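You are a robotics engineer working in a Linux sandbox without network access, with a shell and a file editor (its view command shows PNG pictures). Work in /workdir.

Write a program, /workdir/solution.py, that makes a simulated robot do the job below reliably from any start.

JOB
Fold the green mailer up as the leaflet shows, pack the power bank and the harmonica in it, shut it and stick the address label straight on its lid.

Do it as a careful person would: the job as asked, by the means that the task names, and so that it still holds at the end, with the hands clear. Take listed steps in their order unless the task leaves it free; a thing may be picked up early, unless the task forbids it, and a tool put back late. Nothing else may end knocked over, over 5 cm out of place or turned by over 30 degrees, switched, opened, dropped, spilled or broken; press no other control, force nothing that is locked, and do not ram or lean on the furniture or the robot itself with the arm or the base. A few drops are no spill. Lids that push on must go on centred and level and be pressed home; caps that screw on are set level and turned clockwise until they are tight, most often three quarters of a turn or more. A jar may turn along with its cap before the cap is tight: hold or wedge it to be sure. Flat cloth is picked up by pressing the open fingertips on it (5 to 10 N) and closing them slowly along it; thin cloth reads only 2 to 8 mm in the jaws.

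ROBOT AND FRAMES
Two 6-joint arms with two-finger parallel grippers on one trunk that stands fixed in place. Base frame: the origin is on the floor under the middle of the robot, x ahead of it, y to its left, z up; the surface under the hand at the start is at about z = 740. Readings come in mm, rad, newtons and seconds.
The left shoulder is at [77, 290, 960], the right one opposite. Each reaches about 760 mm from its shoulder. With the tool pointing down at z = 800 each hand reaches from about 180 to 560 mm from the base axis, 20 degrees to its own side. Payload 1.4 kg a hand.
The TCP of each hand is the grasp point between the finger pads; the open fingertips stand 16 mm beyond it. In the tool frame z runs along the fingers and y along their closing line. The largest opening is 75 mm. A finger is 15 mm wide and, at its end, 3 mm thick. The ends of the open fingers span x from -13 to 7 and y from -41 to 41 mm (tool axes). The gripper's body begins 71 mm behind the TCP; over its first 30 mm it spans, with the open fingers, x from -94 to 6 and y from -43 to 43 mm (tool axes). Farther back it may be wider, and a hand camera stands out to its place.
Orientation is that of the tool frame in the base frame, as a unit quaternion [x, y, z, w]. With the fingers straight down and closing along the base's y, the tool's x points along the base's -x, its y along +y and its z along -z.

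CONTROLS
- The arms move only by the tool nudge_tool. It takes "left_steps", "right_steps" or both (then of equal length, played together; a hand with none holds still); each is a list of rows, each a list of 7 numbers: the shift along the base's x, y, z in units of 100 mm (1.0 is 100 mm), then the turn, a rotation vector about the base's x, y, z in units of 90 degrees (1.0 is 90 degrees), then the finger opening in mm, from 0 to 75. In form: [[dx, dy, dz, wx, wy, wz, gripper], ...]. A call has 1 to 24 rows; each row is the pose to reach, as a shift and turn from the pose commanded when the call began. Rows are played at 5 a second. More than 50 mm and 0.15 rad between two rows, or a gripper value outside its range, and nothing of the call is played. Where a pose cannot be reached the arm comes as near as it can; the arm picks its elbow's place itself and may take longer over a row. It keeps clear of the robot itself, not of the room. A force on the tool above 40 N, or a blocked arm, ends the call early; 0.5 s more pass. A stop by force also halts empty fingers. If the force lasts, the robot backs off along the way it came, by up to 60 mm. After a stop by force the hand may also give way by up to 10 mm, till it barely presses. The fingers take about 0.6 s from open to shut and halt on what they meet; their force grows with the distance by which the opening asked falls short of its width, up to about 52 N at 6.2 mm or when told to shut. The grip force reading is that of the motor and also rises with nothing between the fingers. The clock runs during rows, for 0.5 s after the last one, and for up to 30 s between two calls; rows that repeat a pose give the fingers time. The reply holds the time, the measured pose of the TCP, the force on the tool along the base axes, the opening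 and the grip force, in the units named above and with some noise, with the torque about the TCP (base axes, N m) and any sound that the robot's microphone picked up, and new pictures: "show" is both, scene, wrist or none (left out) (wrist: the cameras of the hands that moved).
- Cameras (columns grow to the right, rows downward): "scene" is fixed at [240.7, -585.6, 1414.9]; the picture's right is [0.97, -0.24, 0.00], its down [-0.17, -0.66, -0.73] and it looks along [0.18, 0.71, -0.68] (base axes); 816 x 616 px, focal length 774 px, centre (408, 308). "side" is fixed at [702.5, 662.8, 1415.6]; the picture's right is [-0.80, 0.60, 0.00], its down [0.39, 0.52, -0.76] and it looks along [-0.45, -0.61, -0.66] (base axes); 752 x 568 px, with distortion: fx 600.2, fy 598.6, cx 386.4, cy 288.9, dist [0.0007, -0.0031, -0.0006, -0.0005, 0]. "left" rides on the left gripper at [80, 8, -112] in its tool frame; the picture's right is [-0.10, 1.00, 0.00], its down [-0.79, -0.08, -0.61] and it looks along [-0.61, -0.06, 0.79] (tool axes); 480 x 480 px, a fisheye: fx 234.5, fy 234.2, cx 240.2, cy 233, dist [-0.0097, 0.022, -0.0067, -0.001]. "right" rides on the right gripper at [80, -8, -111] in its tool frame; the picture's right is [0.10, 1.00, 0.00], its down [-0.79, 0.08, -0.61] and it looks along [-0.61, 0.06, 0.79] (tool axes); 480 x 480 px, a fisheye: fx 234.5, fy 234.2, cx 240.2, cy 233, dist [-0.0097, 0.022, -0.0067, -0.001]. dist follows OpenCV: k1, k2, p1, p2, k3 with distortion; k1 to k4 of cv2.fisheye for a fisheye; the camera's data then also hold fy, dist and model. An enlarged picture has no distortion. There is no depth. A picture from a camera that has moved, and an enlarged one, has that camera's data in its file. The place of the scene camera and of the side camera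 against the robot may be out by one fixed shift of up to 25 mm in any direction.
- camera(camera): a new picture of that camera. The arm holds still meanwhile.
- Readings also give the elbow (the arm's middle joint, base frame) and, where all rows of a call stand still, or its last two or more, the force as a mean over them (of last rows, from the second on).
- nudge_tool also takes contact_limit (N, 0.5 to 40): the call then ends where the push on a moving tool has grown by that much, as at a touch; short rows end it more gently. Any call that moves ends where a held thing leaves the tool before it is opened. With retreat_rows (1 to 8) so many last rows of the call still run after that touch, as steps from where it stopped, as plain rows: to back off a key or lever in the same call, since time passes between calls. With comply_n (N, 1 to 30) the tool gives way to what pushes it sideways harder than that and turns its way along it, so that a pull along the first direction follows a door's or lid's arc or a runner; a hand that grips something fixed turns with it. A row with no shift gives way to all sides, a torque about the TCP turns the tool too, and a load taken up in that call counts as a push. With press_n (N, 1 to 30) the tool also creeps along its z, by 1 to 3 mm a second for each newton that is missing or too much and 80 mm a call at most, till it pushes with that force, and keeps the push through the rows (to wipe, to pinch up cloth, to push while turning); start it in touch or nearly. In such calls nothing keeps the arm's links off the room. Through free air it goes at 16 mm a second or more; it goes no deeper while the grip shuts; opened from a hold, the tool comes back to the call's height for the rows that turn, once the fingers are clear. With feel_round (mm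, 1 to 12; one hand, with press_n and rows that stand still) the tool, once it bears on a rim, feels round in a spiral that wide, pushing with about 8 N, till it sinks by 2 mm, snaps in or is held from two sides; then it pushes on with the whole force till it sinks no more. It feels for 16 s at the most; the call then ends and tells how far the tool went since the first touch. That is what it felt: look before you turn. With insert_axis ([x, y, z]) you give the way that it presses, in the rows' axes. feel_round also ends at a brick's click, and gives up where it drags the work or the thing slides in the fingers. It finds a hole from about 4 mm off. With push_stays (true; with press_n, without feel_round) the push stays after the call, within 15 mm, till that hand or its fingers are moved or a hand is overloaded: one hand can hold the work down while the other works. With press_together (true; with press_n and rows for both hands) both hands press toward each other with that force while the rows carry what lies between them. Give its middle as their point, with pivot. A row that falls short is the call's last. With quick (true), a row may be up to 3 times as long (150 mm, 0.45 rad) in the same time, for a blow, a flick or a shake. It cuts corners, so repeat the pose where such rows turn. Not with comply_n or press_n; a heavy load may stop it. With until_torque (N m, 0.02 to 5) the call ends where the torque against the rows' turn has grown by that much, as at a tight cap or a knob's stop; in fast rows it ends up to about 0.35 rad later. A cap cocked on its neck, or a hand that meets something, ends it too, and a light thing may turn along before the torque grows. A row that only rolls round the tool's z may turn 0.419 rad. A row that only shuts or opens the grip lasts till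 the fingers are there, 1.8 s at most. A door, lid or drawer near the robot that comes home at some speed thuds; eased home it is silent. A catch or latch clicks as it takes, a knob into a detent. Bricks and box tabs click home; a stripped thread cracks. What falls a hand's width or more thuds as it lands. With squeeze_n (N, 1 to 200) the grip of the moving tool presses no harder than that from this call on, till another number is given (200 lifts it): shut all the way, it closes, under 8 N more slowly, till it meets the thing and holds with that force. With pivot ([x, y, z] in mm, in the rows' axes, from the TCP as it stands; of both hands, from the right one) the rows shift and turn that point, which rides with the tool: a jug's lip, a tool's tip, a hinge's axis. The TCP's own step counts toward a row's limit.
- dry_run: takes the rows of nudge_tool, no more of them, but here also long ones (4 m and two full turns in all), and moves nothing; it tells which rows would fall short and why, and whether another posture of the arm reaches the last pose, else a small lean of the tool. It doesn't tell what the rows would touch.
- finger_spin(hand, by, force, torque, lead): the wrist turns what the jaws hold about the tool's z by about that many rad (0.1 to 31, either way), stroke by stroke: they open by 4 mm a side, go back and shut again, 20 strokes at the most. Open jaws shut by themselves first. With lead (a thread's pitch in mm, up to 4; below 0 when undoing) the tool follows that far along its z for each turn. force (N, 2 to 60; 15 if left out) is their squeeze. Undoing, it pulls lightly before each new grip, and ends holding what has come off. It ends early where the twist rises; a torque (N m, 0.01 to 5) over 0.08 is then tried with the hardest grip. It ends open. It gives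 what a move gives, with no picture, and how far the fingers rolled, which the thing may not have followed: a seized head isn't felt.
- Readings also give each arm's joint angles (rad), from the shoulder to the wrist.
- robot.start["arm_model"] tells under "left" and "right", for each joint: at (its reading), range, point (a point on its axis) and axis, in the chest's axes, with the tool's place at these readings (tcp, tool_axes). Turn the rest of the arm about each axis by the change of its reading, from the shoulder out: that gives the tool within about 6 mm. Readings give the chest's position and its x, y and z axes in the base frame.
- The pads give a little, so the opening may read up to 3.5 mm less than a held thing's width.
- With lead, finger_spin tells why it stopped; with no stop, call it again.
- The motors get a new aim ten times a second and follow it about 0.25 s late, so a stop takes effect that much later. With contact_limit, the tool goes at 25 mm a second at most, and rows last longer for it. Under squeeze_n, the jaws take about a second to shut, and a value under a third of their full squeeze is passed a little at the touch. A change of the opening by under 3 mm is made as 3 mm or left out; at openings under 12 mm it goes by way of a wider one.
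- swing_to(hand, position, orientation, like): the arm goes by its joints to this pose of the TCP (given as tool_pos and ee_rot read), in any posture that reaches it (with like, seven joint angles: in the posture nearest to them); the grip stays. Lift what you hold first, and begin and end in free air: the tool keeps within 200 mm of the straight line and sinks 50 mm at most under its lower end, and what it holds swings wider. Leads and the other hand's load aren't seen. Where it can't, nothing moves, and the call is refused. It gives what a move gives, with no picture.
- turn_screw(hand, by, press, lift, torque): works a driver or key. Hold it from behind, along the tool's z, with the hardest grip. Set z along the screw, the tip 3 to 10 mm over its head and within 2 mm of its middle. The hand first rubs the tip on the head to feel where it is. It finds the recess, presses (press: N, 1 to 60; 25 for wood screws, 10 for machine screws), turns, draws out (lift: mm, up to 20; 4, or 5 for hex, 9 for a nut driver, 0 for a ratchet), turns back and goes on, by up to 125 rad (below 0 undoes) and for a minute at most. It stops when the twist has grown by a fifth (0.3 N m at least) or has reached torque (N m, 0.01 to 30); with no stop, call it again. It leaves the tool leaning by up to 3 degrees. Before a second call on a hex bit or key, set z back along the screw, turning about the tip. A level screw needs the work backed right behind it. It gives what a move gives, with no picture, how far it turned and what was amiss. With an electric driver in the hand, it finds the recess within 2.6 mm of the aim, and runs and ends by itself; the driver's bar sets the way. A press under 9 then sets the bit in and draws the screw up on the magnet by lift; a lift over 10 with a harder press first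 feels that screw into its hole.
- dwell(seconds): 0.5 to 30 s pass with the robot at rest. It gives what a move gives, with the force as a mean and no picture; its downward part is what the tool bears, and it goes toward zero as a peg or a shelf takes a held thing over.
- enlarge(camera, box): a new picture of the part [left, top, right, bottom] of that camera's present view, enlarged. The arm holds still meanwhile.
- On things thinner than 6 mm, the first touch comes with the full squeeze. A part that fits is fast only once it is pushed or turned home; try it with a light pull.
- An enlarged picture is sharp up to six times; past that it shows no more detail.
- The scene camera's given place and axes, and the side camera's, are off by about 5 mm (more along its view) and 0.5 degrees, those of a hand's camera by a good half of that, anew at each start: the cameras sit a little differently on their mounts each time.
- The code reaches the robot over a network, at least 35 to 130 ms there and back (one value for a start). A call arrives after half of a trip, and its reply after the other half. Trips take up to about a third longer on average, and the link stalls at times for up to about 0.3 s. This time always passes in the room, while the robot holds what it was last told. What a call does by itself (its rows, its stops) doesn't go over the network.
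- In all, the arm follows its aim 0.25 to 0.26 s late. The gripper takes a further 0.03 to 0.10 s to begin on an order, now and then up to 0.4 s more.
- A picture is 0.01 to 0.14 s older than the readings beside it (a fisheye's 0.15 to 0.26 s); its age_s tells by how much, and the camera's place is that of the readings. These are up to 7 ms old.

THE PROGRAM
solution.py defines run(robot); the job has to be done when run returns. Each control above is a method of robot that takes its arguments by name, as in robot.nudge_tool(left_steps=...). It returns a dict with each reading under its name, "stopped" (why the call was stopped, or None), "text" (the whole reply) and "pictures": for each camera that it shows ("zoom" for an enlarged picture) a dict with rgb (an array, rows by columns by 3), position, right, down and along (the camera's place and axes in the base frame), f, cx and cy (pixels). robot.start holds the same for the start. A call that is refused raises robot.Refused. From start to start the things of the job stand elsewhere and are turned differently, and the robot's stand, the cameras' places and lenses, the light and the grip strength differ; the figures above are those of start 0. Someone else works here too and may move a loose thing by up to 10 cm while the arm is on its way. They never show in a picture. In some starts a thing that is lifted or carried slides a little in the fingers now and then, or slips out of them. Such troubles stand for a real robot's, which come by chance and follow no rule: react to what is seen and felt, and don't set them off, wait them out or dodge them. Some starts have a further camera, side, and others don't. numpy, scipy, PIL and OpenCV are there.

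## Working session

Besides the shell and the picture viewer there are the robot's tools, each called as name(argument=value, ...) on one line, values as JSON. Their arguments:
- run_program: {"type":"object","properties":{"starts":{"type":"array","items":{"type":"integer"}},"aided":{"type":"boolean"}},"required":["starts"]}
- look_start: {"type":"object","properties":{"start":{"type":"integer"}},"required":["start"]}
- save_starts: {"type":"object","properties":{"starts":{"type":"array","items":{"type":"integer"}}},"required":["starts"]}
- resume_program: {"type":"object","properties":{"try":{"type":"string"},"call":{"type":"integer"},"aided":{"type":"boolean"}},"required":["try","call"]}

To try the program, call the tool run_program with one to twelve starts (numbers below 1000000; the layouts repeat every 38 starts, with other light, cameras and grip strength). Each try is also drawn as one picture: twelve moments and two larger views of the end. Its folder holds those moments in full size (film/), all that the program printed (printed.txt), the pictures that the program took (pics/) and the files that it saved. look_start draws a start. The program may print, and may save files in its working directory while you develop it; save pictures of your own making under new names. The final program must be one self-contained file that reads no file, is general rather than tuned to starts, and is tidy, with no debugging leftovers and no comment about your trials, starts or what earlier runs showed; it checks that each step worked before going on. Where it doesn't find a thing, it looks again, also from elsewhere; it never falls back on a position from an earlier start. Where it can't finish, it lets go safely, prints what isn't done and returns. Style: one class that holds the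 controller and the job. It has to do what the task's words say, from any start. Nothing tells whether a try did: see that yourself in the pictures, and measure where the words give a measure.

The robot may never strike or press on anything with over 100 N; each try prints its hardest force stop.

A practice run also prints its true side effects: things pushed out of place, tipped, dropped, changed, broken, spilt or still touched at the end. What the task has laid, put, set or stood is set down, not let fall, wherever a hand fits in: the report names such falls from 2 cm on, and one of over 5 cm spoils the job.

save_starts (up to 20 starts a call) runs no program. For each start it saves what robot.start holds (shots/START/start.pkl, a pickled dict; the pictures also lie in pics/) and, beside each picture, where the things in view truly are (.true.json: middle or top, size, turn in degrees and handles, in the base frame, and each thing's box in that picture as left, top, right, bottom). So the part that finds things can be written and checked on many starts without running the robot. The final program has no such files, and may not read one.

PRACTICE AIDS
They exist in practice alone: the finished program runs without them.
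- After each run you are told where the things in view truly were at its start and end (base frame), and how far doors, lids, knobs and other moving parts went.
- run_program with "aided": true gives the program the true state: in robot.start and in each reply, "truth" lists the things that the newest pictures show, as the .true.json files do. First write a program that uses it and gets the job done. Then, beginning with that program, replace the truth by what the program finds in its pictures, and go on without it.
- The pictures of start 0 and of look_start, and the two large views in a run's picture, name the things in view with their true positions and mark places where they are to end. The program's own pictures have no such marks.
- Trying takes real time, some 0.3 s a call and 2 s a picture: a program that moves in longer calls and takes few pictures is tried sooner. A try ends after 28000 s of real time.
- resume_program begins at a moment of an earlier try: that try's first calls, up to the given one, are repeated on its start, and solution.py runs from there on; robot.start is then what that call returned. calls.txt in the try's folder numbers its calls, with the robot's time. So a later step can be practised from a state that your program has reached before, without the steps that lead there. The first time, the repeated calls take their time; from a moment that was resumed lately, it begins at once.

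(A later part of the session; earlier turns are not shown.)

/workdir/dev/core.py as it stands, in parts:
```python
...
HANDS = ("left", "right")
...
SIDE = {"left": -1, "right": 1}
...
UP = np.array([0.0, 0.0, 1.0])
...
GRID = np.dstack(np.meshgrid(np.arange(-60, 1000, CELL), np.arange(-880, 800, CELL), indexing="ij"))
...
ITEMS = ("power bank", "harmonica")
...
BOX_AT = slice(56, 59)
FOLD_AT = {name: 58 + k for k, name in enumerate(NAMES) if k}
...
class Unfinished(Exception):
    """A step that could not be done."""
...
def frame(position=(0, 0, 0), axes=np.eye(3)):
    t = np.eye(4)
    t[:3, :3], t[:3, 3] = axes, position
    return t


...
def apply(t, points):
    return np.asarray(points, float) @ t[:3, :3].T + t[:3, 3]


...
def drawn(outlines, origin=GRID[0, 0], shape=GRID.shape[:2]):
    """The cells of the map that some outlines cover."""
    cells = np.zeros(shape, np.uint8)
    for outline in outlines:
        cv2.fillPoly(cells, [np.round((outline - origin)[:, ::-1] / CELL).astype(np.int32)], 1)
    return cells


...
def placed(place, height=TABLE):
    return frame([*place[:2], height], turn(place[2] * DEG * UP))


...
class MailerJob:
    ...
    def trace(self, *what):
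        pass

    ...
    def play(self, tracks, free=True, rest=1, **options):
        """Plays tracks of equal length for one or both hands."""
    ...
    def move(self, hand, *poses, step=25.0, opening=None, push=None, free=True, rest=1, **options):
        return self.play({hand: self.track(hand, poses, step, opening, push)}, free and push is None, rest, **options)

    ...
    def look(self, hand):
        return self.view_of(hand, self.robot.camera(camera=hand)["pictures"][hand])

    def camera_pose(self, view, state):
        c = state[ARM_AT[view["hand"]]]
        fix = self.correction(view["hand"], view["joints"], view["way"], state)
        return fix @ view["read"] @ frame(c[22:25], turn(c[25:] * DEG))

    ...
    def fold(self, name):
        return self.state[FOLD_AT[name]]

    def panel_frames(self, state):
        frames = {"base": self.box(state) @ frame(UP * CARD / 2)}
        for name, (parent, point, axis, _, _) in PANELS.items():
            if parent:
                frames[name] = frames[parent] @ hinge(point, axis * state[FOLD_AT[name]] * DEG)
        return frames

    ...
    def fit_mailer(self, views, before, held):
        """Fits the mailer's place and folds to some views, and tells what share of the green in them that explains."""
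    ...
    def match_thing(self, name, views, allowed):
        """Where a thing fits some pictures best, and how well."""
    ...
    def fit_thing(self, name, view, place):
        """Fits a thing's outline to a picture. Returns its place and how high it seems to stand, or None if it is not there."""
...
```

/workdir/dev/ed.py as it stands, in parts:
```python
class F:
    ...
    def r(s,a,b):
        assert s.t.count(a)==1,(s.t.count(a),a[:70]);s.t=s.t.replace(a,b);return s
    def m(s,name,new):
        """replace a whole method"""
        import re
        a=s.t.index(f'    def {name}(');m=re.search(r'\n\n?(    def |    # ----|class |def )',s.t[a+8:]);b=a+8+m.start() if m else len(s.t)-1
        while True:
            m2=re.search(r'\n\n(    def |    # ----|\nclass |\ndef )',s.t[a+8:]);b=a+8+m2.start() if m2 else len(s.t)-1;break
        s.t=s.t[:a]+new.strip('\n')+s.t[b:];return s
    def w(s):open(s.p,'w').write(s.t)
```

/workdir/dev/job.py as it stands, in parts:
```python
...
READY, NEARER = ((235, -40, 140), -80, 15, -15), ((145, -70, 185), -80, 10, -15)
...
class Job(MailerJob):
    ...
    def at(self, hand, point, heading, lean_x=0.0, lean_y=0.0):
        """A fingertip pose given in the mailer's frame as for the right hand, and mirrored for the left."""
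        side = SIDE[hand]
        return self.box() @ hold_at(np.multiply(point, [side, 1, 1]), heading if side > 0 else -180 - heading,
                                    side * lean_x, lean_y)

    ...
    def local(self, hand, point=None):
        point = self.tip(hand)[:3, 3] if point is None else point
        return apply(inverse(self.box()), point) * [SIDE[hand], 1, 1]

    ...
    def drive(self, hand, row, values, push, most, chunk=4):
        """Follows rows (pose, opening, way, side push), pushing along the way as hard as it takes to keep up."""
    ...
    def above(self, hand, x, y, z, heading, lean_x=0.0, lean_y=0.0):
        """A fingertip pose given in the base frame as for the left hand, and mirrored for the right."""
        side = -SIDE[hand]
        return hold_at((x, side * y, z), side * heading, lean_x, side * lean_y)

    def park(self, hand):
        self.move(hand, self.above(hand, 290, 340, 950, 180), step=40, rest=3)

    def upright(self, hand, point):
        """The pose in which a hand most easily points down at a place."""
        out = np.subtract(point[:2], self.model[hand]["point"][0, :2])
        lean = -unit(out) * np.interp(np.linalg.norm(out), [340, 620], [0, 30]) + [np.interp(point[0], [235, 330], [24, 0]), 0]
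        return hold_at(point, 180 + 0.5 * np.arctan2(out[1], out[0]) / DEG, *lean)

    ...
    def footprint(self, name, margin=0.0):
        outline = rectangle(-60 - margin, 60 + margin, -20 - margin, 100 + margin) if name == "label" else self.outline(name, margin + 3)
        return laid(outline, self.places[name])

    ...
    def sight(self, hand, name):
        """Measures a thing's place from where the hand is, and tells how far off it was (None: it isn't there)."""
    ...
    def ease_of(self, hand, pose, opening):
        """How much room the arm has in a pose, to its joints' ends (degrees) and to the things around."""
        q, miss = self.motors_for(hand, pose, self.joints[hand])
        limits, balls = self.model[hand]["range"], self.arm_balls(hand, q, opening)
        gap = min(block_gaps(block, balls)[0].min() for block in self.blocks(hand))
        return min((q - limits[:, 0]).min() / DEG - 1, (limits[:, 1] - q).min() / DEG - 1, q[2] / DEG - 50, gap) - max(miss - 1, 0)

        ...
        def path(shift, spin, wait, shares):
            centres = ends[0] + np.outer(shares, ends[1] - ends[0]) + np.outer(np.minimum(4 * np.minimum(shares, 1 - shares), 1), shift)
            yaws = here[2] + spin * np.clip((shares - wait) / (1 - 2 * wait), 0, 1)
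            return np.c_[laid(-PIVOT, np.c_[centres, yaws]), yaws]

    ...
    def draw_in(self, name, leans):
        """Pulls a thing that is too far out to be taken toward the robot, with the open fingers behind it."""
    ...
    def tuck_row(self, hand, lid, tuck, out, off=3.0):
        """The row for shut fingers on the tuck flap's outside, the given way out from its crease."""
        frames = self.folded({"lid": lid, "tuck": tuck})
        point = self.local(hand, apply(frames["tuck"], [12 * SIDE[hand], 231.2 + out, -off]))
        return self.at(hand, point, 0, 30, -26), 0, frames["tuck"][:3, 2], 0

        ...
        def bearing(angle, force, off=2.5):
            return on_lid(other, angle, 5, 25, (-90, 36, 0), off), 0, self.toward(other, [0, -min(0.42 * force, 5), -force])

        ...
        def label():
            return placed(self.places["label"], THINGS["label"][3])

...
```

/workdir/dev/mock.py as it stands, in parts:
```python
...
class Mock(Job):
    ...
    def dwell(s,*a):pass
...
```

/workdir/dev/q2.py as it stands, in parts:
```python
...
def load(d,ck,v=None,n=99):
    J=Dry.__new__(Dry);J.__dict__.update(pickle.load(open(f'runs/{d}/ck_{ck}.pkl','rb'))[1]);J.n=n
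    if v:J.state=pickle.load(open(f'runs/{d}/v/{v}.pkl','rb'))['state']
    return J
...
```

View /workdir/view/a.png

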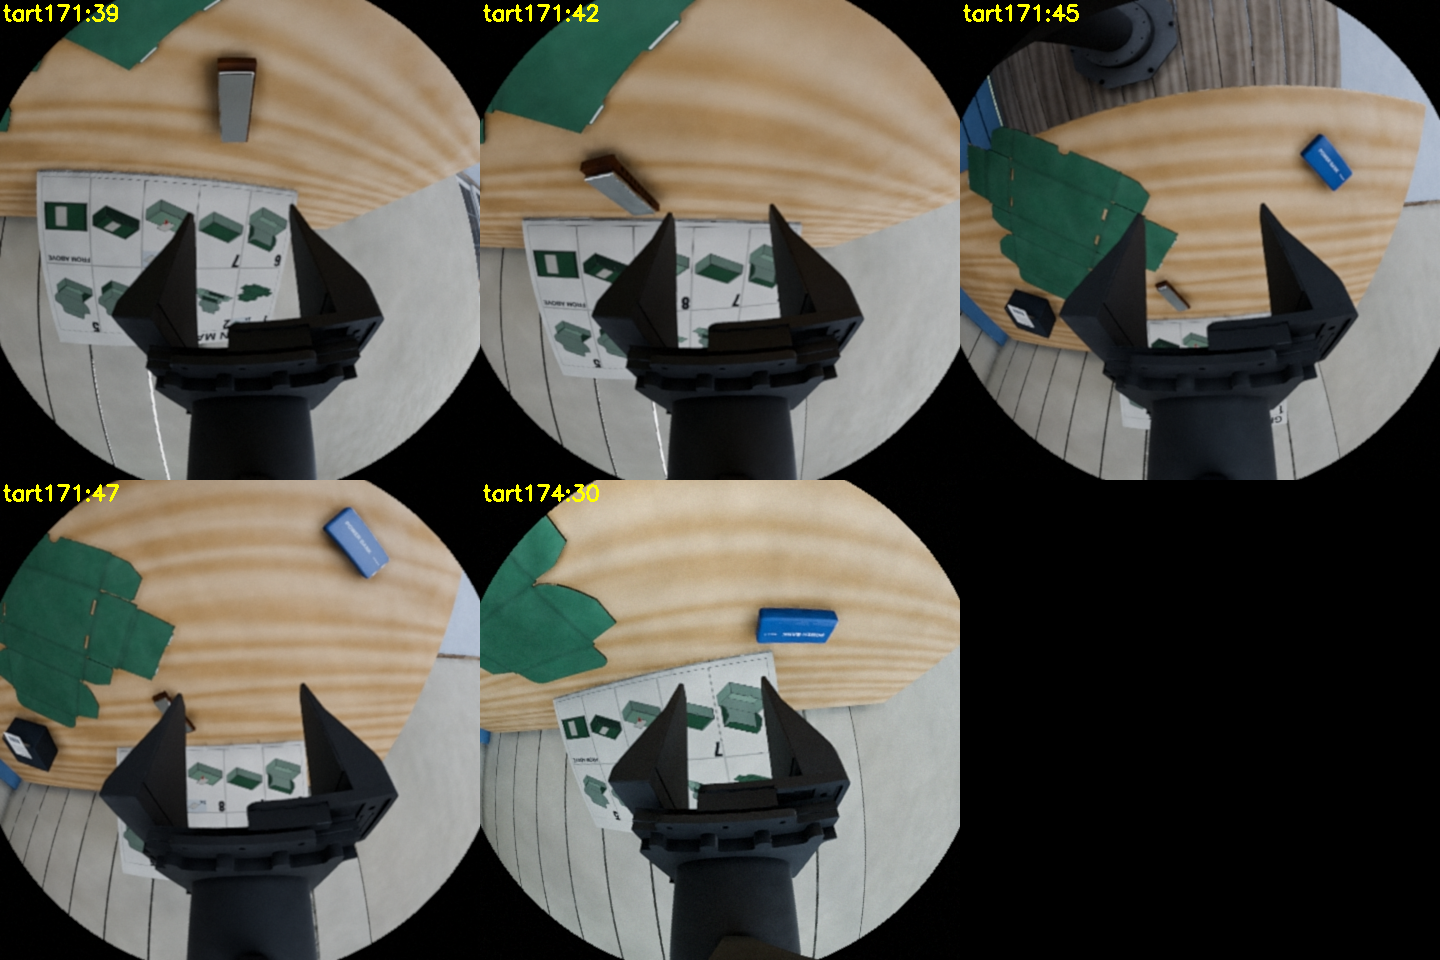

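```bash
cd /workdir; sed -n 398,578p dev/core.py; sed -n 811,858p dev/core.py; grep -n "^def best_place" -A22 dev/core.py
```

```text
    def tip(self, hand):
        """The true pose of the fingertips' end."""
        fix = self.correction(hand, self.joints[hand], self.way[hand], self.state)
        return fix @ self.read_tool(hand) @ frame(TIP)

    def motors_for(self, hand, tip, seed):
        """The joint readings at which the fingertips truly have this pose, and by how much they miss it."""
        errors = self.joint_errors(hand, seed, 0, self.state)
        limits = self.model[hand]["range"] + errors[:, None] + [0.05, -0.05]
        target = inverse(self.foot(hand, self.state)) @ tip
        q, miss = self.solve(hand, target, seed + errors, limits)
        if miss > 5:
            q, miss = min((q, miss), self.solve(hand, target, np.r_[q[0], 0.3, 1.9, 0, 1.57, 0], limits), key=lambda found: found[1])
        return q - self.joint_errors(hand, q - errors, 0, self.state), miss

    def arm_balls(self, hand, q, opening):
        """Balls that cover the hand and the forearm at these joint readings."""
        tool, points, _ = self.chain(hand, q + self.joint_errors(hand, q, 0, self.state))
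        foot, balls = self.foot(hand, self.state), hand_balls(round(opening)).copy()
        balls[:, :3] = apply(foot @ tool @ frame(TIP), balls[:, :3])
        links = [points[4] + s * (points[3] - points[4]) for s in (0, 0.5)]
        links += [points[3] + s * (points[2] - points[3]) for s in np.linspace(0, 1, 7)]
        return np.vstack([balls, np.c_[apply(foot, links), np.full(len(links), 45.0)]])

    def blocks(self, hand):
        """What a hand has to keep clear of, each with its margin: the robot's own platform and the things seen."""
        return [(self.foot(hand, self.state) @ frame([-40, 0, 700]), np.array([214, 900, 206.0])), *self.obstacles.values()]

    def leaned_clear(self, hand, pose, opening):
        """The pose, leaned about the fingertips as far as it takes to clear the blocks."""
        shape = hand_balls(round(opening))
        shape, blocks = shape[shape[:, 2] < -40], self.blocks(hand)
        for _ in range(16):
            balls = np.c_[apply(pose, shape[:, :3]), shape[:, 3]]
            gaps, away = min((block_gaps(block, balls) for block in blocks), key=lambda result: result[0].min())
            k = gaps.argmin()
            if gaps[k] > -0.5:
                return pose
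            lever = np.cross(balls[k, :3] - pose[:3, 3], away[k])
            pose = frame(pose[:3, 3], turn(unit(lever) * min(-gaps[k] / np.linalg.norm(lever), 1.5 * DEG)) @ pose[:3, :3])
        if gaps[k] < -6:
            raise Unfinished(f"the {hand} hand has no room at {np.round(pose[:3, 3])}")
        return pose

    def call(self, control, **arguments):
        try:
            return self.note(getattr(self.robot, control)(**arguments))
        except self.robot.Refused as refusal:
            raise Unfinished(f"the robot refused a move ({refusal})") from None

    def note(self, reply):
        if "left_tool_pos" in reply:
            self.reply = reply
            heard = [line for line in reply.get("text", "").split("\n") if line.startswith("heard")]
            self.clicks += sum(line.count("click") for line in heard)
            self.trace("SOUND", None, *heard)
            for hand in HANDS:
                self.joints[hand] = np.array(reply[f"{hand}_joint angles"])[JOINTS]
        return reply

    def learn_lag(self, hand):
        """Updates how far each joint rests behind its aim, from a move through free air."""
        for j in np.nonzero(abs(self.way[hand]) > 0.99)[0]:
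            row = np.array([1, self.way[hand][j]])
            spread = self.lag_spread[hand][j] + np.diag([0.08, 0.04]) ** 2 * FRICTION[j] ** 2
            gain = spread @ row / (row @ spread @ row + (0.15 * FRICTION[j]) ** 2)
            surprise = self.aim[hand][j] - self.joints[hand][j] - row @ self.lag[hand][j]
            self.lag[hand][j] += gain * np.clip(surprise, -FRICTION[j], FRICTION[j])
            self.lag_spread[hand][j] = spread - np.outer(gain, row @ spread)

    def aims(self, hand, track):
        """The motors' aims and ways along a track of (fingertip pose, opening, push), with friction made up for."""
        q, way, result = self.joints[hand], self.way[hand], []
        limits = self.model[hand]["range"]
        for pose, opening, push in track:
            new, miss = self.motors_for(hand, self.leaned_clear(hand, pose, opening), q)
            if miss > 10:
                raise Unfinished(f"the {hand} hand cannot reach {np.round(pose[:3, 3])}")
            way = np.clip(way + (new - q) / (0.1 * DEG), -1, 1)
            q = new
            aim = q + self.lag[hand][:, 0] + (self.lag[hand][:, 1] + self.state[ARM_AT[hand]][6:12] * DEG) * way
            if push is not None:
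                tool, points, axes = self.chain(hand, q)
                levers = np.cross(axes, apply(tool, TIP) - points)
                give = levers @ push / STIFFNESS
                aim = aim + give / max(np.linalg.norm(give @ np.cross(axes, tool[:3, 3] - points)) / 104, 1)
            result.append((np.clip(aim, limits[:, 0] + 0.01, limits[:, 1] - 0.01), way, opening))
        return result

    def play(self, tracks, free=True, rest=1, **options):
        """Plays tracks of equal length for one or both hands."""
        hands = list(tracks)
        planned = {hand: self.aims(hand, tracks[hand]) for hand in hands}
        rows = self.spaced([dict(zip(hands, row)) for row in zip(*planned.values())])
        rows += rows[-1:] * rest
        for first in range(0, len(rows), 24):
            if not self.send(rows[first:first + 24], options):
                return False
        for hand in hands:
            self.goal[hand] = tracks[hand][-1][0]
            if free:
                self.learn_lag(hand)
        return True

    def spaced(self, rows, longest=42):
        """The rows, with more put in wherever a step would be too long."""
        result, last = [], dict(self.aim)
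        for row in rows:
            parts = 1
            for hand in row:
                a, b = self.chain(hand, last[hand])[0], self.chain(hand, row[hand][0])[0]
                parts = max(parts, np.linalg.norm(b[:3, 3] - a[:3, 3]) / longest, angle_between(a, b) / 0.13)
            for share in np.linspace(0, 1, int(np.ceil(parts)) + 1)[1:]:
                result.append({hand: (last[hand] + share * (row[hand][0] - last[hand]), *row[hand][1:]) for hand in row})
            last = {hand: row[hand][0] for hand in row}
        return result

    def send(self, rows, options):
        steps = {}
        for hand in rows[0]:
            start, steps[f"{hand}_steps"] = self.command[hand], []
            for row in rows:
                pose = self.chain(hand, row[hand][0])[0]
                step = np.r_[(pose[:3, 3] - start[:3, 3]) / 100, turn_of(pose[:3, :3] @ start[:3, :3].T) / (np.pi / 2)]
                steps[f"{hand}_steps"].append([*map(float, step), float(row[hand][2])])
        reply = self.call("nudge_tool", **steps, **options)
        for hand in rows[0]:
            self.aim[hand], self.way[hand], self.grip[hand] = rows[-1][hand]
            self.command[hand] = self.chain(hand, self.aim[hand])[0]
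        short = [hand for hand in HANDS if reply["stopped"] or f"{hand} hand out of reach" in reply["text"]]
        self.trace("NOTE", None, *[line[:130] for line in reply["text"].split("\n") if "row" in line and short])
        meant = {hand: (self.aim[hand], self.way[hand], self.grip[hand]) for hand in HANDS}
        for hand in short:
            self.command[hand], self.aim[hand] = self.read_tool(hand), self.joints[hand]
        if "left the tool" in (reply["stopped"] or ""):
            done = min(int(re.search(r"row (\d+)", reply["stopped"])[1]), len(rows) - 1)
            rest = self.spaced([{**meant, **row} for row in rows[done:]], 12)
            return all(self.send(rest[first:first + 24], options) for first in range(0, len(rest), 24))
        for hand in short:
            self.goal[hand] = self.tip(hand)
        if reply["stopped"]:
            raise Unfinished("a hand met something")
        return not short

    def track(self, hand, poses, step, opening=None, push=None):
        """Even steps from the hand's last goal through the given poses. In a wide turn the hand turns as its joints lead it."""
        opening = self.grip[hand] if opening is None else opening
        result, last = [], self.goal[hand]
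        for pose in poses:
            stops = [pose]
            if angle_between(last, pose) > 60 * DEG:
                first, _ = self.motors_for(hand, last, self.joints[hand])
                way = self.motors_for(hand, pose, first)[0] - first
                stops[:0] = [frame(blend(last, pose, s)[:3, 3], self.chain(hand, first + s * way)[0][:3, :3]) for s in (0.25, 0.5, 0.75)]
            for stop in stops:
                count = max(np.linalg.norm(stop[:3, 3] - last[:3, 3]) / step, angle_between(last, stop) / min(0.12, step / 100), 1)
                result += [(blend(last, stop, s), opening, push) for s in np.linspace(0, 1, int(np.ceil(count)) + 1)[1:]]
                last = stop
        return result

    def move(self, hand, *poses, step=25.0, opening=None, push=None, free=True, rest=1, **options):
        return self.play({hand: self.track(hand, poses, step, opening, push)}, free and push is None, rest, **options)

    def settle(self, hand, within=1.0):
        """Corrects what is left of the way to the goal."""
        for _ in range(3):
            if np.linalg.norm(self.tip(hand)[:3, 3] - self.goal[hand][:3, 3]) < within:
                break
            self.move(hand, self.goal[hand])

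    def swing(self, hand, tip):
        """Goes to a pose in free air by the joints, which also makes the commanded pose known."""
        q, _ = self.motors_for(hand, tip, self.joints[hand])
        pose = self.chain(hand, q)[0]
        before = self.joints[hand]
        self.call("swing_to", hand=hand, position=pose[:3, 3].tolist(), like=np.insert(q, 2, 0).tolist(),
                  orientation=Rotation.from_matrix(pose[:3, :3]).as_quat().tolist())
        self.command[hand], self.aim[hand], self.goal[hand] = pose, q, tip
        self.way[hand] = np.clip((self.joints[hand] - before) / (0.1 * DEG), -1, 1)

    def from_above(self, view, image, height=TABLE):
        """An image of the view, as it lies on the map's grid at a height."""
        local = apply(inverse(self.camera_pose(view, self.state)), np.dstack([GRID, np.full(GRID.shape[:2], height)]))
        seen = local[..., 2] > np.cos(WIDEST) * np.linalg.norm(local, axis=-1)
        return np.where(seen, sample(np.float32(image), project(view["lens"], local)), np.nan)

    def evidence(self, views, kind, height):
        """How much the views agree, for each cell at a height, that it has a kind of colour (from -1 to 1)."""
        total, weight = 0, 0.1
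        for view in views:
            votes = self.from_above(view, np.where(view["masked"], np.nan, 2 * self.colour(view, kind) - 1), height)
            eye = self.camera_pose(view, self.state)[:3, 3]
            steep = np.isfinite(votes) / (1 + ((GRID - eye[:2]) ** 2).sum(2) / (eye[2] - height) ** 2)
            total, weight = total + steep * np.nan_to_num(votes), weight + steep
        return total / weight

    def learn_table(self, views):
        """Takes the table's colour, as one camera shows it, from a ring round the flat blank."""
        gap = distance_from(drawn([laid(outline, self.state[BOX_AT]) for outline in BLANK]))
        colours = np.array([[self.from_above(view, view[key])[(gap > 8) & (gap < 50)] for view in views]
                            for key in ("warmth", "tint", "light")]).reshape(3, -1)
        return np.median(colours[:, colours[2] > 62], 1)

    def shades(self, view):
        """How much paler than the table each pixel is (1 for a grey), and how light it is against the table."""
        warmth, _, light = self.table_colour[view["hand"]]
        light = view["light"] / light
        return (warmth - view["warmth"]) / np.clip(warmth, 0.27, 0.48) - 0.65 * np.clip(light - 1, -0.4, 0.5), light

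    def colour(self, view, kind):
        """How far each pixel has a kind of colour, from 0 to 1."""
        def within(values, low, high, blur):
            return np.clip(np.minimum(values - low, high - values) / blur + 0.5, 0, 1)

        pale, light = self.shades(view)
        tint, plain = view["tint"] - self.table_colour[view["hand"]][1], 1 - view["card"]
        return {"table": lambda: within(pale, -1.5, 0.5, 0.2) * within(tint, -0.12, 0.1, 0.03) * within(light, 0.4, 9, 0.15),
                "edge": lambda: cv2.dilate(within(np.hypot(*np.gradient(np.log(light + 0.1))), 0.075, 9, 0.06), disc(3)),
                "steel": lambda: np.maximum(within(pale, 0.55, 2.4, 0.25), within(light, -9, 0.45, 0.15) * (pale < 2.4)) * plain,
                "blue": lambda: within(pale, 2.2, 99, 0.7) * plain * within(light, 0.35, 9, 0.1),
                "white": lambda: within(pale, 0.55, 2.3, 0.25) * within(light, 0.55, 9, 0.5) * plain,
                "dark": lambda: within(light, -9, 0.58, 0.15) * plain}[kind]()

    def match_blank(self, view):
        """Where the flat blank fits a picture best, and the share of it that is seen there."""
        evidence = np.nan_to_num(self.from_above(view, np.where(view["card"] > 0, 1, -1.0 * (view["light"] > 60))))
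        return best_place([(evidence, BLANK, [])], range(-180, 180, 4))

211:def best_place(layers, yaws, allowed=True):
212-    """The score and place at which a pattern fits best. Each layer is (map, outlines it fills, outlines left out)."""
213-    best, radius = (-1, None), int(max(np.linalg.norm(np.vstack(layer[1]), axis=1).max() for layer in layers) / CELL) + 2
214-    for yaw in yaws:
215-        scores = []
216-        for evidence, *outlines in layers:
217-            filled, left_out = (drawn([laid(outline, (0, 0, yaw)) for outline in part], -radius * CELL, (2 * radius + 1,) * 2)
218-                                for part in outlines)
219-            pattern = np.float32(filled > left_out)
220-            scores.append(cv2.filter2D(np.float32(evidence), -1, pattern / pattern.sum(), borderType=cv2.BORDER_CONSTANT))
221-        score = np.where(allowed, (np.mean(scores, 0) + np.min(scores, 0)) / 2, -1)
222-        if score.max() > best[0]:
223-            best = score.max(), np.r_[GRID[np.unravel_index(score.argmax(), score.shape)], yaw]
224-    return best
225-
226-
227-def best_rectangle(evidence, centre):
228-    """The outline of the rectangle round a point that takes in the most of a map's evidence."""
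229-    steps, middle, best = np.arange(-1440, 1441, 8.0), 180, (-np.inf, None)
230-    for yaw in range(90):
231-        points = laid(np.dstack(np.meshgrid(steps, steps, indexing="ij")), (*centre, yaw))
232-        cells, spans = sample(evidence, (points - GRID[0, 0])[..., ::-1] / CELL), [(middle - 20, middle + 20)] * 2
233-        for axis in (0, 1, 0, 1):
```

```bash
cd /workdir; sed -n 688,810p dev/core.py; cat dev/stub.py; grep -n "def restore" -A14 dev/devtools.py; cat dev/ed.py
```

```text
                name = parent
        return slopes

    def absorb(self, view, reaches=(8, 5, 3, 2.5, 2.5), guess=None):
        """Fits the estimate of the arm and the mailer to a picture. Returns the number of edge points that fit."""
        prior = np.r_[self.state, np.zeros(6)]
        information = np.zeros((STATES + 6, STATES + 6))
        information[:STATES, :STATES] = np.linalg.inv(self.spread)
        information[STATES:, STATES:] = np.diag(1 / np.array([0.5, 0.5, 0.5, 0.1 * DEG, 0.1 * DEG, 0.1 * DEG]) ** 2)
        x = np.r_[self.state if guess is None else guess, np.zeros(6)]

        def camera_at(x):
            camera = self.camera_pose(view, x)
            return frame(camera[:3, 3] + x[-6:-3], turn(x[-3:]) @ camera[:3, :3])

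        for reach in reaches:
            frames = self.panel_frames(x)
            points, owners, found, normal = self.find_edges(view, camera_at(x), frames, reach)
            if len(points) < 8:
                return 0
            flat = np.array([apply(inverse(frames[NAMES[k]]), p) for p, k in zip(points, owners)])
            for _ in range(3):
                frames, camera = self.panel_frames(x), camera_at(x)
                stack = np.array([frames[name] for name in NAMES])[owners]
                points = np.einsum("nij,nj->ni", stack[:, :3, :3], flat) + stack[:, :3, 3]
                misses = [((project(view["lens"], apply(inverse(camera), points + d)) - found) * normal).sum(1)
                          for d in np.vstack([np.zeros(3), np.eye(3) * 0.1])]
                miss, pull = misses[0], (np.array(misses[1:]) - misses[0]).T / 0.1
                by_camera = -np.hstack([pull, np.cross(points - camera[:3, 3], pull)])
                slopes = np.hstack([np.einsum("ni,nis->ns", pull, self.point_slopes(frames, points, owners)), by_camera])
                slopes[:, ARM_AT[view["hand"]]] = by_camera @ self.camera_slopes(view, x)
                weight = 1 / (1 + (miss / max(0.5, reach / 5)) ** 2) / max(0.7, reach / 5) ** 2
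                total = information + (slopes.T * weight) @ slopes
                x -= np.linalg.solve(total, (slopes.T * weight) @ miss + information @ (x - prior))
        self.state, self.spread = x[:STATES], np.linalg.inv(total)[:STATES, :STATES]
        return int((abs(miss) < 1).sum())

    def sight_lines(self, view):
        """Rays through the pixels round the mailer, with what each tells for a green face and for a cut edge."""
        camera, (red, green, blue) = self.camera_pose(view, self.state), cv2.split(cv2.GaussianBlur(np.float32(view["rgb"]), (0, 0), 0.7))
        face = view["face"]
        bright, warm = (cv2.morphologyEx(image, cv2.MORPH_TOPHAT, disc(3)) for image in (red, np.log((red + 6) / (green + 6))))
        ridge = np.maximum((bright - 6) / 25 * (red > 0.9 * blue), np.minimum(warm / 0.22 - 0.5, bright / 6 - 0.3) * (red > 0.72 * blue))
        edge = cv2.GaussianBlur(cv2.dilate(np.clip(ridge, 0, 1) * (cv2.blur(view["card"], (7, 7)) > 0.3), disc(1)), (0, 0), 0.7)
        rows, columns = np.indices(face.shape)
        close = cv2.dilate(view["card"], disc(45)) > 0
        chosen = ~view["masked"] & close & ((edge > 0.15) | (rows % 2 == 0) & (columns % 2 == 0))
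        rays = camera[:3, :3] @ rays_through(view["lens"], np.c_[columns[chosen], rows[chosen]]).T
        weight = np.where(edge > 0.15, 1, 4)[chosen]
        face = face * (1 - edge)
        return camera[:3, 3], np.float32(rays), weight * face[chosen], weight * (3 * edge + 0.3 * np.maximum(face, 0))[chosen]

    def agreement(self, lines, state, names=NAMES, behind=itertools.repeat(None)):
        """How well the mailer in a state agrees with the sight lines of some views."""
        frames, total = self.panel_frames(state), 0.0
        for (eye, rays, face, edge), rest in zip(lines, behind):
            nearest, cut = cast(frames, names, eye, rays, rest)
            total += face @ ((nearest > 0) & ~cut) + edge @ cut
        return total

    def climb(self, lines, state, steps):
        """Shifts and turns the mailer while that agrees better with the sight lines."""
        best = self.agreement(lines, state)
        moves = np.zeros((6, STATES))
        moves[:, BOX_AT] = np.vstack([np.eye(3), -np.eye(3)]) * [1, 1, 0.4]
        for step in steps:
            while True:
                scores = [self.agreement(lines, state + step * move) for move in moves]
                if max(scores) < best + 3:
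                    break
                best, state = max(scores), state + step * moves[np.argmax(scores)]
        return state

    def turn_folds(self, lines, state, expected, trusts):
        """Sets one fold after another to the angle that agrees best with the sight lines and with what is expected."""
        state = state.copy()
        for name, trust in trusts.items():
            k, moving, frames = FOLD_AT[name], branch(name), self.panel_frames(state)
            behind = [cast(frames, [other for other in NAMES if other not in moving], *line[:2]) for line in lines]

            def worth(*angles):
                trial = np.r_[state[:k], angles, state[k + len(angles):]]
                doubt = np.log(1 + ((trial - expected)[k:k + len(angles)] / 5) ** 2).sum()
                return self.agreement(lines, trial, moving, behind) - trust * doubt

            side, _, part = name.partition(" ")
            if part in ("top", "inner") and state[FOLD_AT[f"{side} outer"]] > 75:
                state[k] = 90
                continue
            if part == "outer" and trusts[moving[1]] == WORKED:
                rolls = itertools.product(range(0, 61, 15), (0, 30, 60), (0, 35, 60))
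                state[k:k + 3] = max([state[k:k + 3], (90, 90, 90), *rolls], key=lambda angles: worth(*angles))
            angle = max([state[k], *np.arange(-50 if "ear" in name else -8, 116, 6.0)], key=worth)
            state[k] = max(angle + np.array([0, -3, -1.5, 1.5, 3]), key=worth)
        return state

    def fit_mailer(self, views, before, held):
        """Fits the mailer's place and folds to some views, and tells what share of the green in them that explains."""
        def fitted(start):
            choices = np.tile(start, (6, 1))
            choices[:, folds] += np.outer(np.linspace(0, 1, 6), (before - expected)[folds])
            state = max(choices, key=lambda choice: self.agreement(lines, choice) - 0.5 * abs(choice - expected).sum())
            for _ in range(3):
                last, state = state, self.climb(lines, self.turn_folds(lines, state, expected, trusts), (6, 2))
                if abs(state - last).max() < 7:
                    break
            return state

        def worth(state):
            return self.agreement(lines, state) - (20 if held else 3) * np.linalg.norm((state - expected)[BOX_AT] * [1, 1, 2])

        lines, expected = [self.sight_lines(view) for view in views], self.state.copy()
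        sides = {"front", "back", "lid", "tuck", *(view["hand"] for view in views)}
        trusts = {name: WORKED if abs(expected[k] - before[k]) > 2 else UNTOUCHED for name, k in FOLD_AT.items() if name.split()[0] in sides}
        folds, climbed = [FOLD_AT[name] for name in trusts], self.climb(lines, expected, (24, 6, 2))
        self.state = max(map(fitted, [climbed, expected] if abs(climbed - expected).max() > 5 else [climbed]), key=worth)
        spread = np.full(STATES, 0.001)
        spread[BOX_AT], spread[folds] = (3, 3, 1), 3
        self.spread = np.diag(spread ** 2)
        for view in views:
            self.absorb(view, (3, 2.5, 2.5))
        return self.agreement(lines, self.state) / sum(np.maximum(line[2], 0).sum() + 500 for line in lines)

import sys
sys.path.insert(0,'/workdir/dev')
import devrun
def run(robot):devrun.go(robot,'see')
15:def restore(cls,robot,path):
16-    n,d=pickle.load(open(path,'rb'));J=cls.__new__(cls);J.__dict__.update(d);J.robot=Counter(robot,n);return J
17-SHORT={'front wall':'front','back wall':'back','tuck flap':'tuck'}
18-def folds(reply):
19-    out={}
20-    for t in reply.get('truth',[]):
21-        if 'now' in t:
22-            n=t['name'][13:];n=SHORT.get(n,n).replace(' wall top',' top').replace(' wall','').replace('lid wing','wing');out[n]=t['now']
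23-    T={t['name'][13:]:t for t in reply.get('truth',[])}
24-    yaw=YAW[0]=T['']['yaw'] if '' in T and T[''].get('tilt',0)<3 else YAW[0]
25-    ey=np.array([-np.sin(np.radians(yaw)),np.cos(np.radians(yaw)),0])
26-    def ang(n,sy):
27-        for side,sg in(('left',1),('right',-1)):
28-            t=T.get(side+' '+n)
29-            if t:
class F:
    def __init__(s,p):s.p='/workdir/dev/'+p;s.t=open(s.p).read()
    def r(s,a,b):
        assert s.t.count(a)==1,(s.t.count(a),a[:70]);s.t=s.t.replace(a,b);return s
    def m(s,name,new):
        """replace a whole method"""
        import re
        a=s.t.index(f'    def {name}(');m=re.search(r'\n\n?(    def |    # ----|class |def )',s.t[a+8:]);b=a+8+m.start() if m else len(s.t)-1
        while True:
            m2=re.search(r'\n\n(    def |    # ----|\nclass |\ndef )',s.t[a+8:]);b=a+8+m2.start() if m2 else len(s.t)-1;break
        s.t=s.t[:a]+new.strip('\n')+s.t[b:];return s
    def w(s):open(s.p,'w').write(s.t)
```

```bash
cd /workdir/dev; cp core.py core_v12.py; cp job.py job_v12.py; cat > /tmp/e1.py <<'E'
import sys;sys.path.insert(0,'/workdir/dev')
from ed import F
j=F('job.py')
j.r('def drive(self, hand, row, values, push, most, chunk=4):','def drive(self, hand, row, values, push, most, chunk=4, within=2):')
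j.r('if push >= most or behind < 2 and part is parts[-1]:','if push >= most or behind < within and part is parts[-1]:')
j.r('''        self.play({other: [bearing(50, 1, 6)] + [bearing(50, force) for force in (2, 4, 7)]}, False)
        self.trace("lid held", other)
        push, _ = self.drive(hand, lambda angle: tuck_row(50, angle, 38), np.linspace(rest + 8, 116, 12), push, 7)
        self.trace("tuck in", hand)
''','''        self.play({other: [bearing(50, 1, 6)]}, False, rest=0)
        for force, tucks, within in ((TUNE.get("light", 2.5), np.linspace(rest + 8, 102, 8), 5), (7, np.linspace(106, 116, 4), 2)):
            self.play({other: [bearing(50, share * force) for share in (0.6, 1)]}, False)
            self.trace("lid held", other)
            push, _ = self.drive(hand, lambda angle: tuck_row(50, angle, 38), tucks, push, 7, within=within)
        self.load[other] = 7
        self.trace("tuck in", hand)
        if not self.tuck_is_in():
            raise Unfinished("the tuck flap does not clear the front wall")
''')
j.r('''    def shut(self, hand):''','''    def tuck_is_in(self):
        """Looks, with the hands where they are, whether the tuck flap's end is behind the front wall."""
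        self.state[[FOLD_AT["lid"], FOLD_AT["tuck"]]] = 57, 114
        expected = self.state.copy()
        share = self.fit_mailer([self.look(hand) for hand in HANDS], self.seen, False)
        end = self.local("right", apply(self.panel_frames(self.state)["tuck"], [0, 286, 0]))
        self.trace("tuck seen", None, share, self.fold("lid"), self.fold("tuck"), end, (self.state - expected)[BOX_AT])
        self.state = expected
        return share < 0.5 or end[1] > -54

    def shut(self, hand):''')
j.m('spot','''
    def spot(self, name, views, least=0.4, within=450):
        """Seeks a thing near where some pictures were taken, and tells whether it is found."""
        taken = self.behind | drawn([self.footprint(other, 10 if other in ITEMS else 25) for other in self.places if other != name])
        near = np.any([np.linalg.norm(GRID - self.camera_pose(view, self.state)[:2, 3], axis=2) < within for view in views], 0)
        score, place = self.match_thing(name, views, (self.table > 10) & (taken == 0) & near)
        self.trace(name, None, score, place)
        if score > least:
            self.places[name] = place
            if name == "label":
                self.obstacles["feeder"] = (placed(place) @ frame([0, 29, 30]), np.array([68, 78, 53.0]))
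        return score > least
''')
j.m('search','''
    def search(self, name):
        """Looks for a thing from one place after another."""
        for hand in HANDS[::-1] if name == "label" else HANDS:
            views, aside = [], max(270 - SIDE[hand] * self.state[57], 240)
            poses = [self.upright(hand, self.above(hand, x, aside + y, 930, 0)[:3, 3])
                     for x, y in ((340, 0), (470, 30), (490, 130), (400, 190), (280, 170), (200, 280))]
            for pose in [self.at(hand, *READY)] * self.boxed + poses:
                if self.ease_of(hand, pose, 75) > 0:
                    self.move(hand, pose, opening=75, rest=2)
                    views = views[-1:] + [self.look(hand)]
                    if self.spot(name, views[-1:]) or len(views) > 1 and self.spot(name, views):
                        return
            self.park(hand)
        raise Unfinished(f"the {name} is not in sight")
''')
j.r('''        found = self.fit_thing(name, view, before) or self.spot(name, [view]) and self.fit_thing(name, view, self.places[name])
        if not found:
            return None
''','''        found = self.fit_thing(name, view, before) or self.spot(name, [view], 0.25, 300) and self.fit_thing(name, view, self.places[name])
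        if not found:
            self.places[name] = before
            return None
''')
j.r('''        """Pulls a thing that is too far out to be taken toward the robot, with the open fingers behind it."""''','''        """Pulls a thing toward the robot with the open fingers if it is too far out to be taken, and tells whether it was."""''')
j.r('''        if ease > 0 or np.linalg.norm(out) < 470:
            return
''','''        if ease > 0 or np.linalg.norm(out) < 470:
            return False
''')
j.r('''        if self.sight(hand, name) is None:
            self.search(name)

    def holds''','''        if self.sight(hand, name) is None:
            self.search(name)
        return True

    def holds''')
j.r('''        for _ in range(6):
            self.draw_in(name, leans)
''','''        for _ in range(8):
            if self.draw_in(name, leans):
                continue
''')
j.r('''            poses = pinch @ frame([0, 0, -40]), pinch, frame(label[:3, :3] @ [0, 29, 62]) @ pinch
''','''            poses = frame(UP * 25) @ pinch @ frame([0, 0, -60]), pinch, frame(label[:3, :3] @ [0, 29, 62]) @ pinch
''')
j.r('''            self.trace("label pinched", hand, self.reply[f"{hand}_opening"])
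''','''            openings = [self.robot.dwell(seconds=0.5)[f"{hand}_opening"] for _ in range(5)]
            self.trace("label pinched", hand, openings)
            if np.mean(openings) < 0.1:
                raise Unfinished("the label is not between the fingers")
''')
j.w()
c=F('core.py')
c.r('''        self.trace(name, None, drops.max(1).min(), found - slopes @ step, rise)
        return (place, rise) if (np.sort(abs(found - slopes @ step)[good])[-3:] < [3.6, 7, 8]).all() else None''','''        self.trace(name, None, drops.max(1).min(), found - slopes @ step, rise)
        glare = 0 if name in ITEMS else 2
        return (place, rise) if (np.sort(abs(found - slopes @ step - glare)[good])[-3:] < [3.6, 7, 8]).all() else None''')
c.w()
E
python /tmp/e1.py; grep -n "TUNE" core.py job.py build.py | head; grep -n "def hold_at" -A12 core.py; sed -n 1,14p devtools.py; grep -n "286\|\"tuck\"" core.py | head -5
```

```text
job.py:955:        for force, tucks, within in ((TUNE.get("light", 2.5), np.linspace(rest + 8, 102, 8), 5), (7, np.linspace(106, 116, 4), 2)):
156:def hold_at(point, heading, lean_x=0.0, lean_y=0.0):
157-    """A fingertip pose: the camera side faces the heading, and the wrist leans toward +x and +y (degrees)."""
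158-    c, s = np.cos(heading * DEG), np.sin(heading * DEG)
159-    down = np.array([[c, s, 0], [s, -c, 0], [0, 0, -1.0]])
160-    return frame(point, turn(np.array([-lean_y, lean_x, 0]) * DEG) @ down)
161-
162-
163-def project(lens, local):
164-    """Pixels (centres at whole numbers) of points given in the camera's axes."""
165-    x, y, z = local[..., 0], local[..., 1], local[..., 2]
166-    if lens.get("model") == "fisheye":
167-        radius = np.hypot(x, y) + 1e-9
168-        angle = np.arctan2(radius, z)
import pickle,numpy as np,os,glob
np.set_printoptions(suppress=True,linewidth=200,precision=1,floatmode='fixed')
def truth(reply): return {t['name']:t for t in reply.get('truth',[])}
class Counter:
    def __init__(s,robot,n=0): s._r=robot;s.n=n;s.Refused=robot.Refused;s.start=robot.start;s.last=robot.start
    def __getattr__(s,name):
        f=getattr(s._r,name)
        def g(**k):
            r=f(**k);s.n+=1;s.last=r;return r
        return g
def dev(J,n=0): J.robot=Counter(J.robot,n)
def checkpoint(J,name):
    d={k:v for k,v in J.__dict__.items() if k!='robot' and not callable(v)}
    pickle.dump((J.robot.n,d),open(f'ck_{name}.pkl','wb'));print('checkpoint',name,'call',J.robot.n)
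49:    tuck = [(88, 231.2), (88, 266), (84.3, 275.7), (78, 282.6), (67, 286.3)]
55:        "tuck": ("lid", (0, 231.2), (1, 0), tuck + mirrored(tuck), range(9)),
800:        sides = {"front", "back", "lid", "tuck", *(view["hand"] for view in views)}
```

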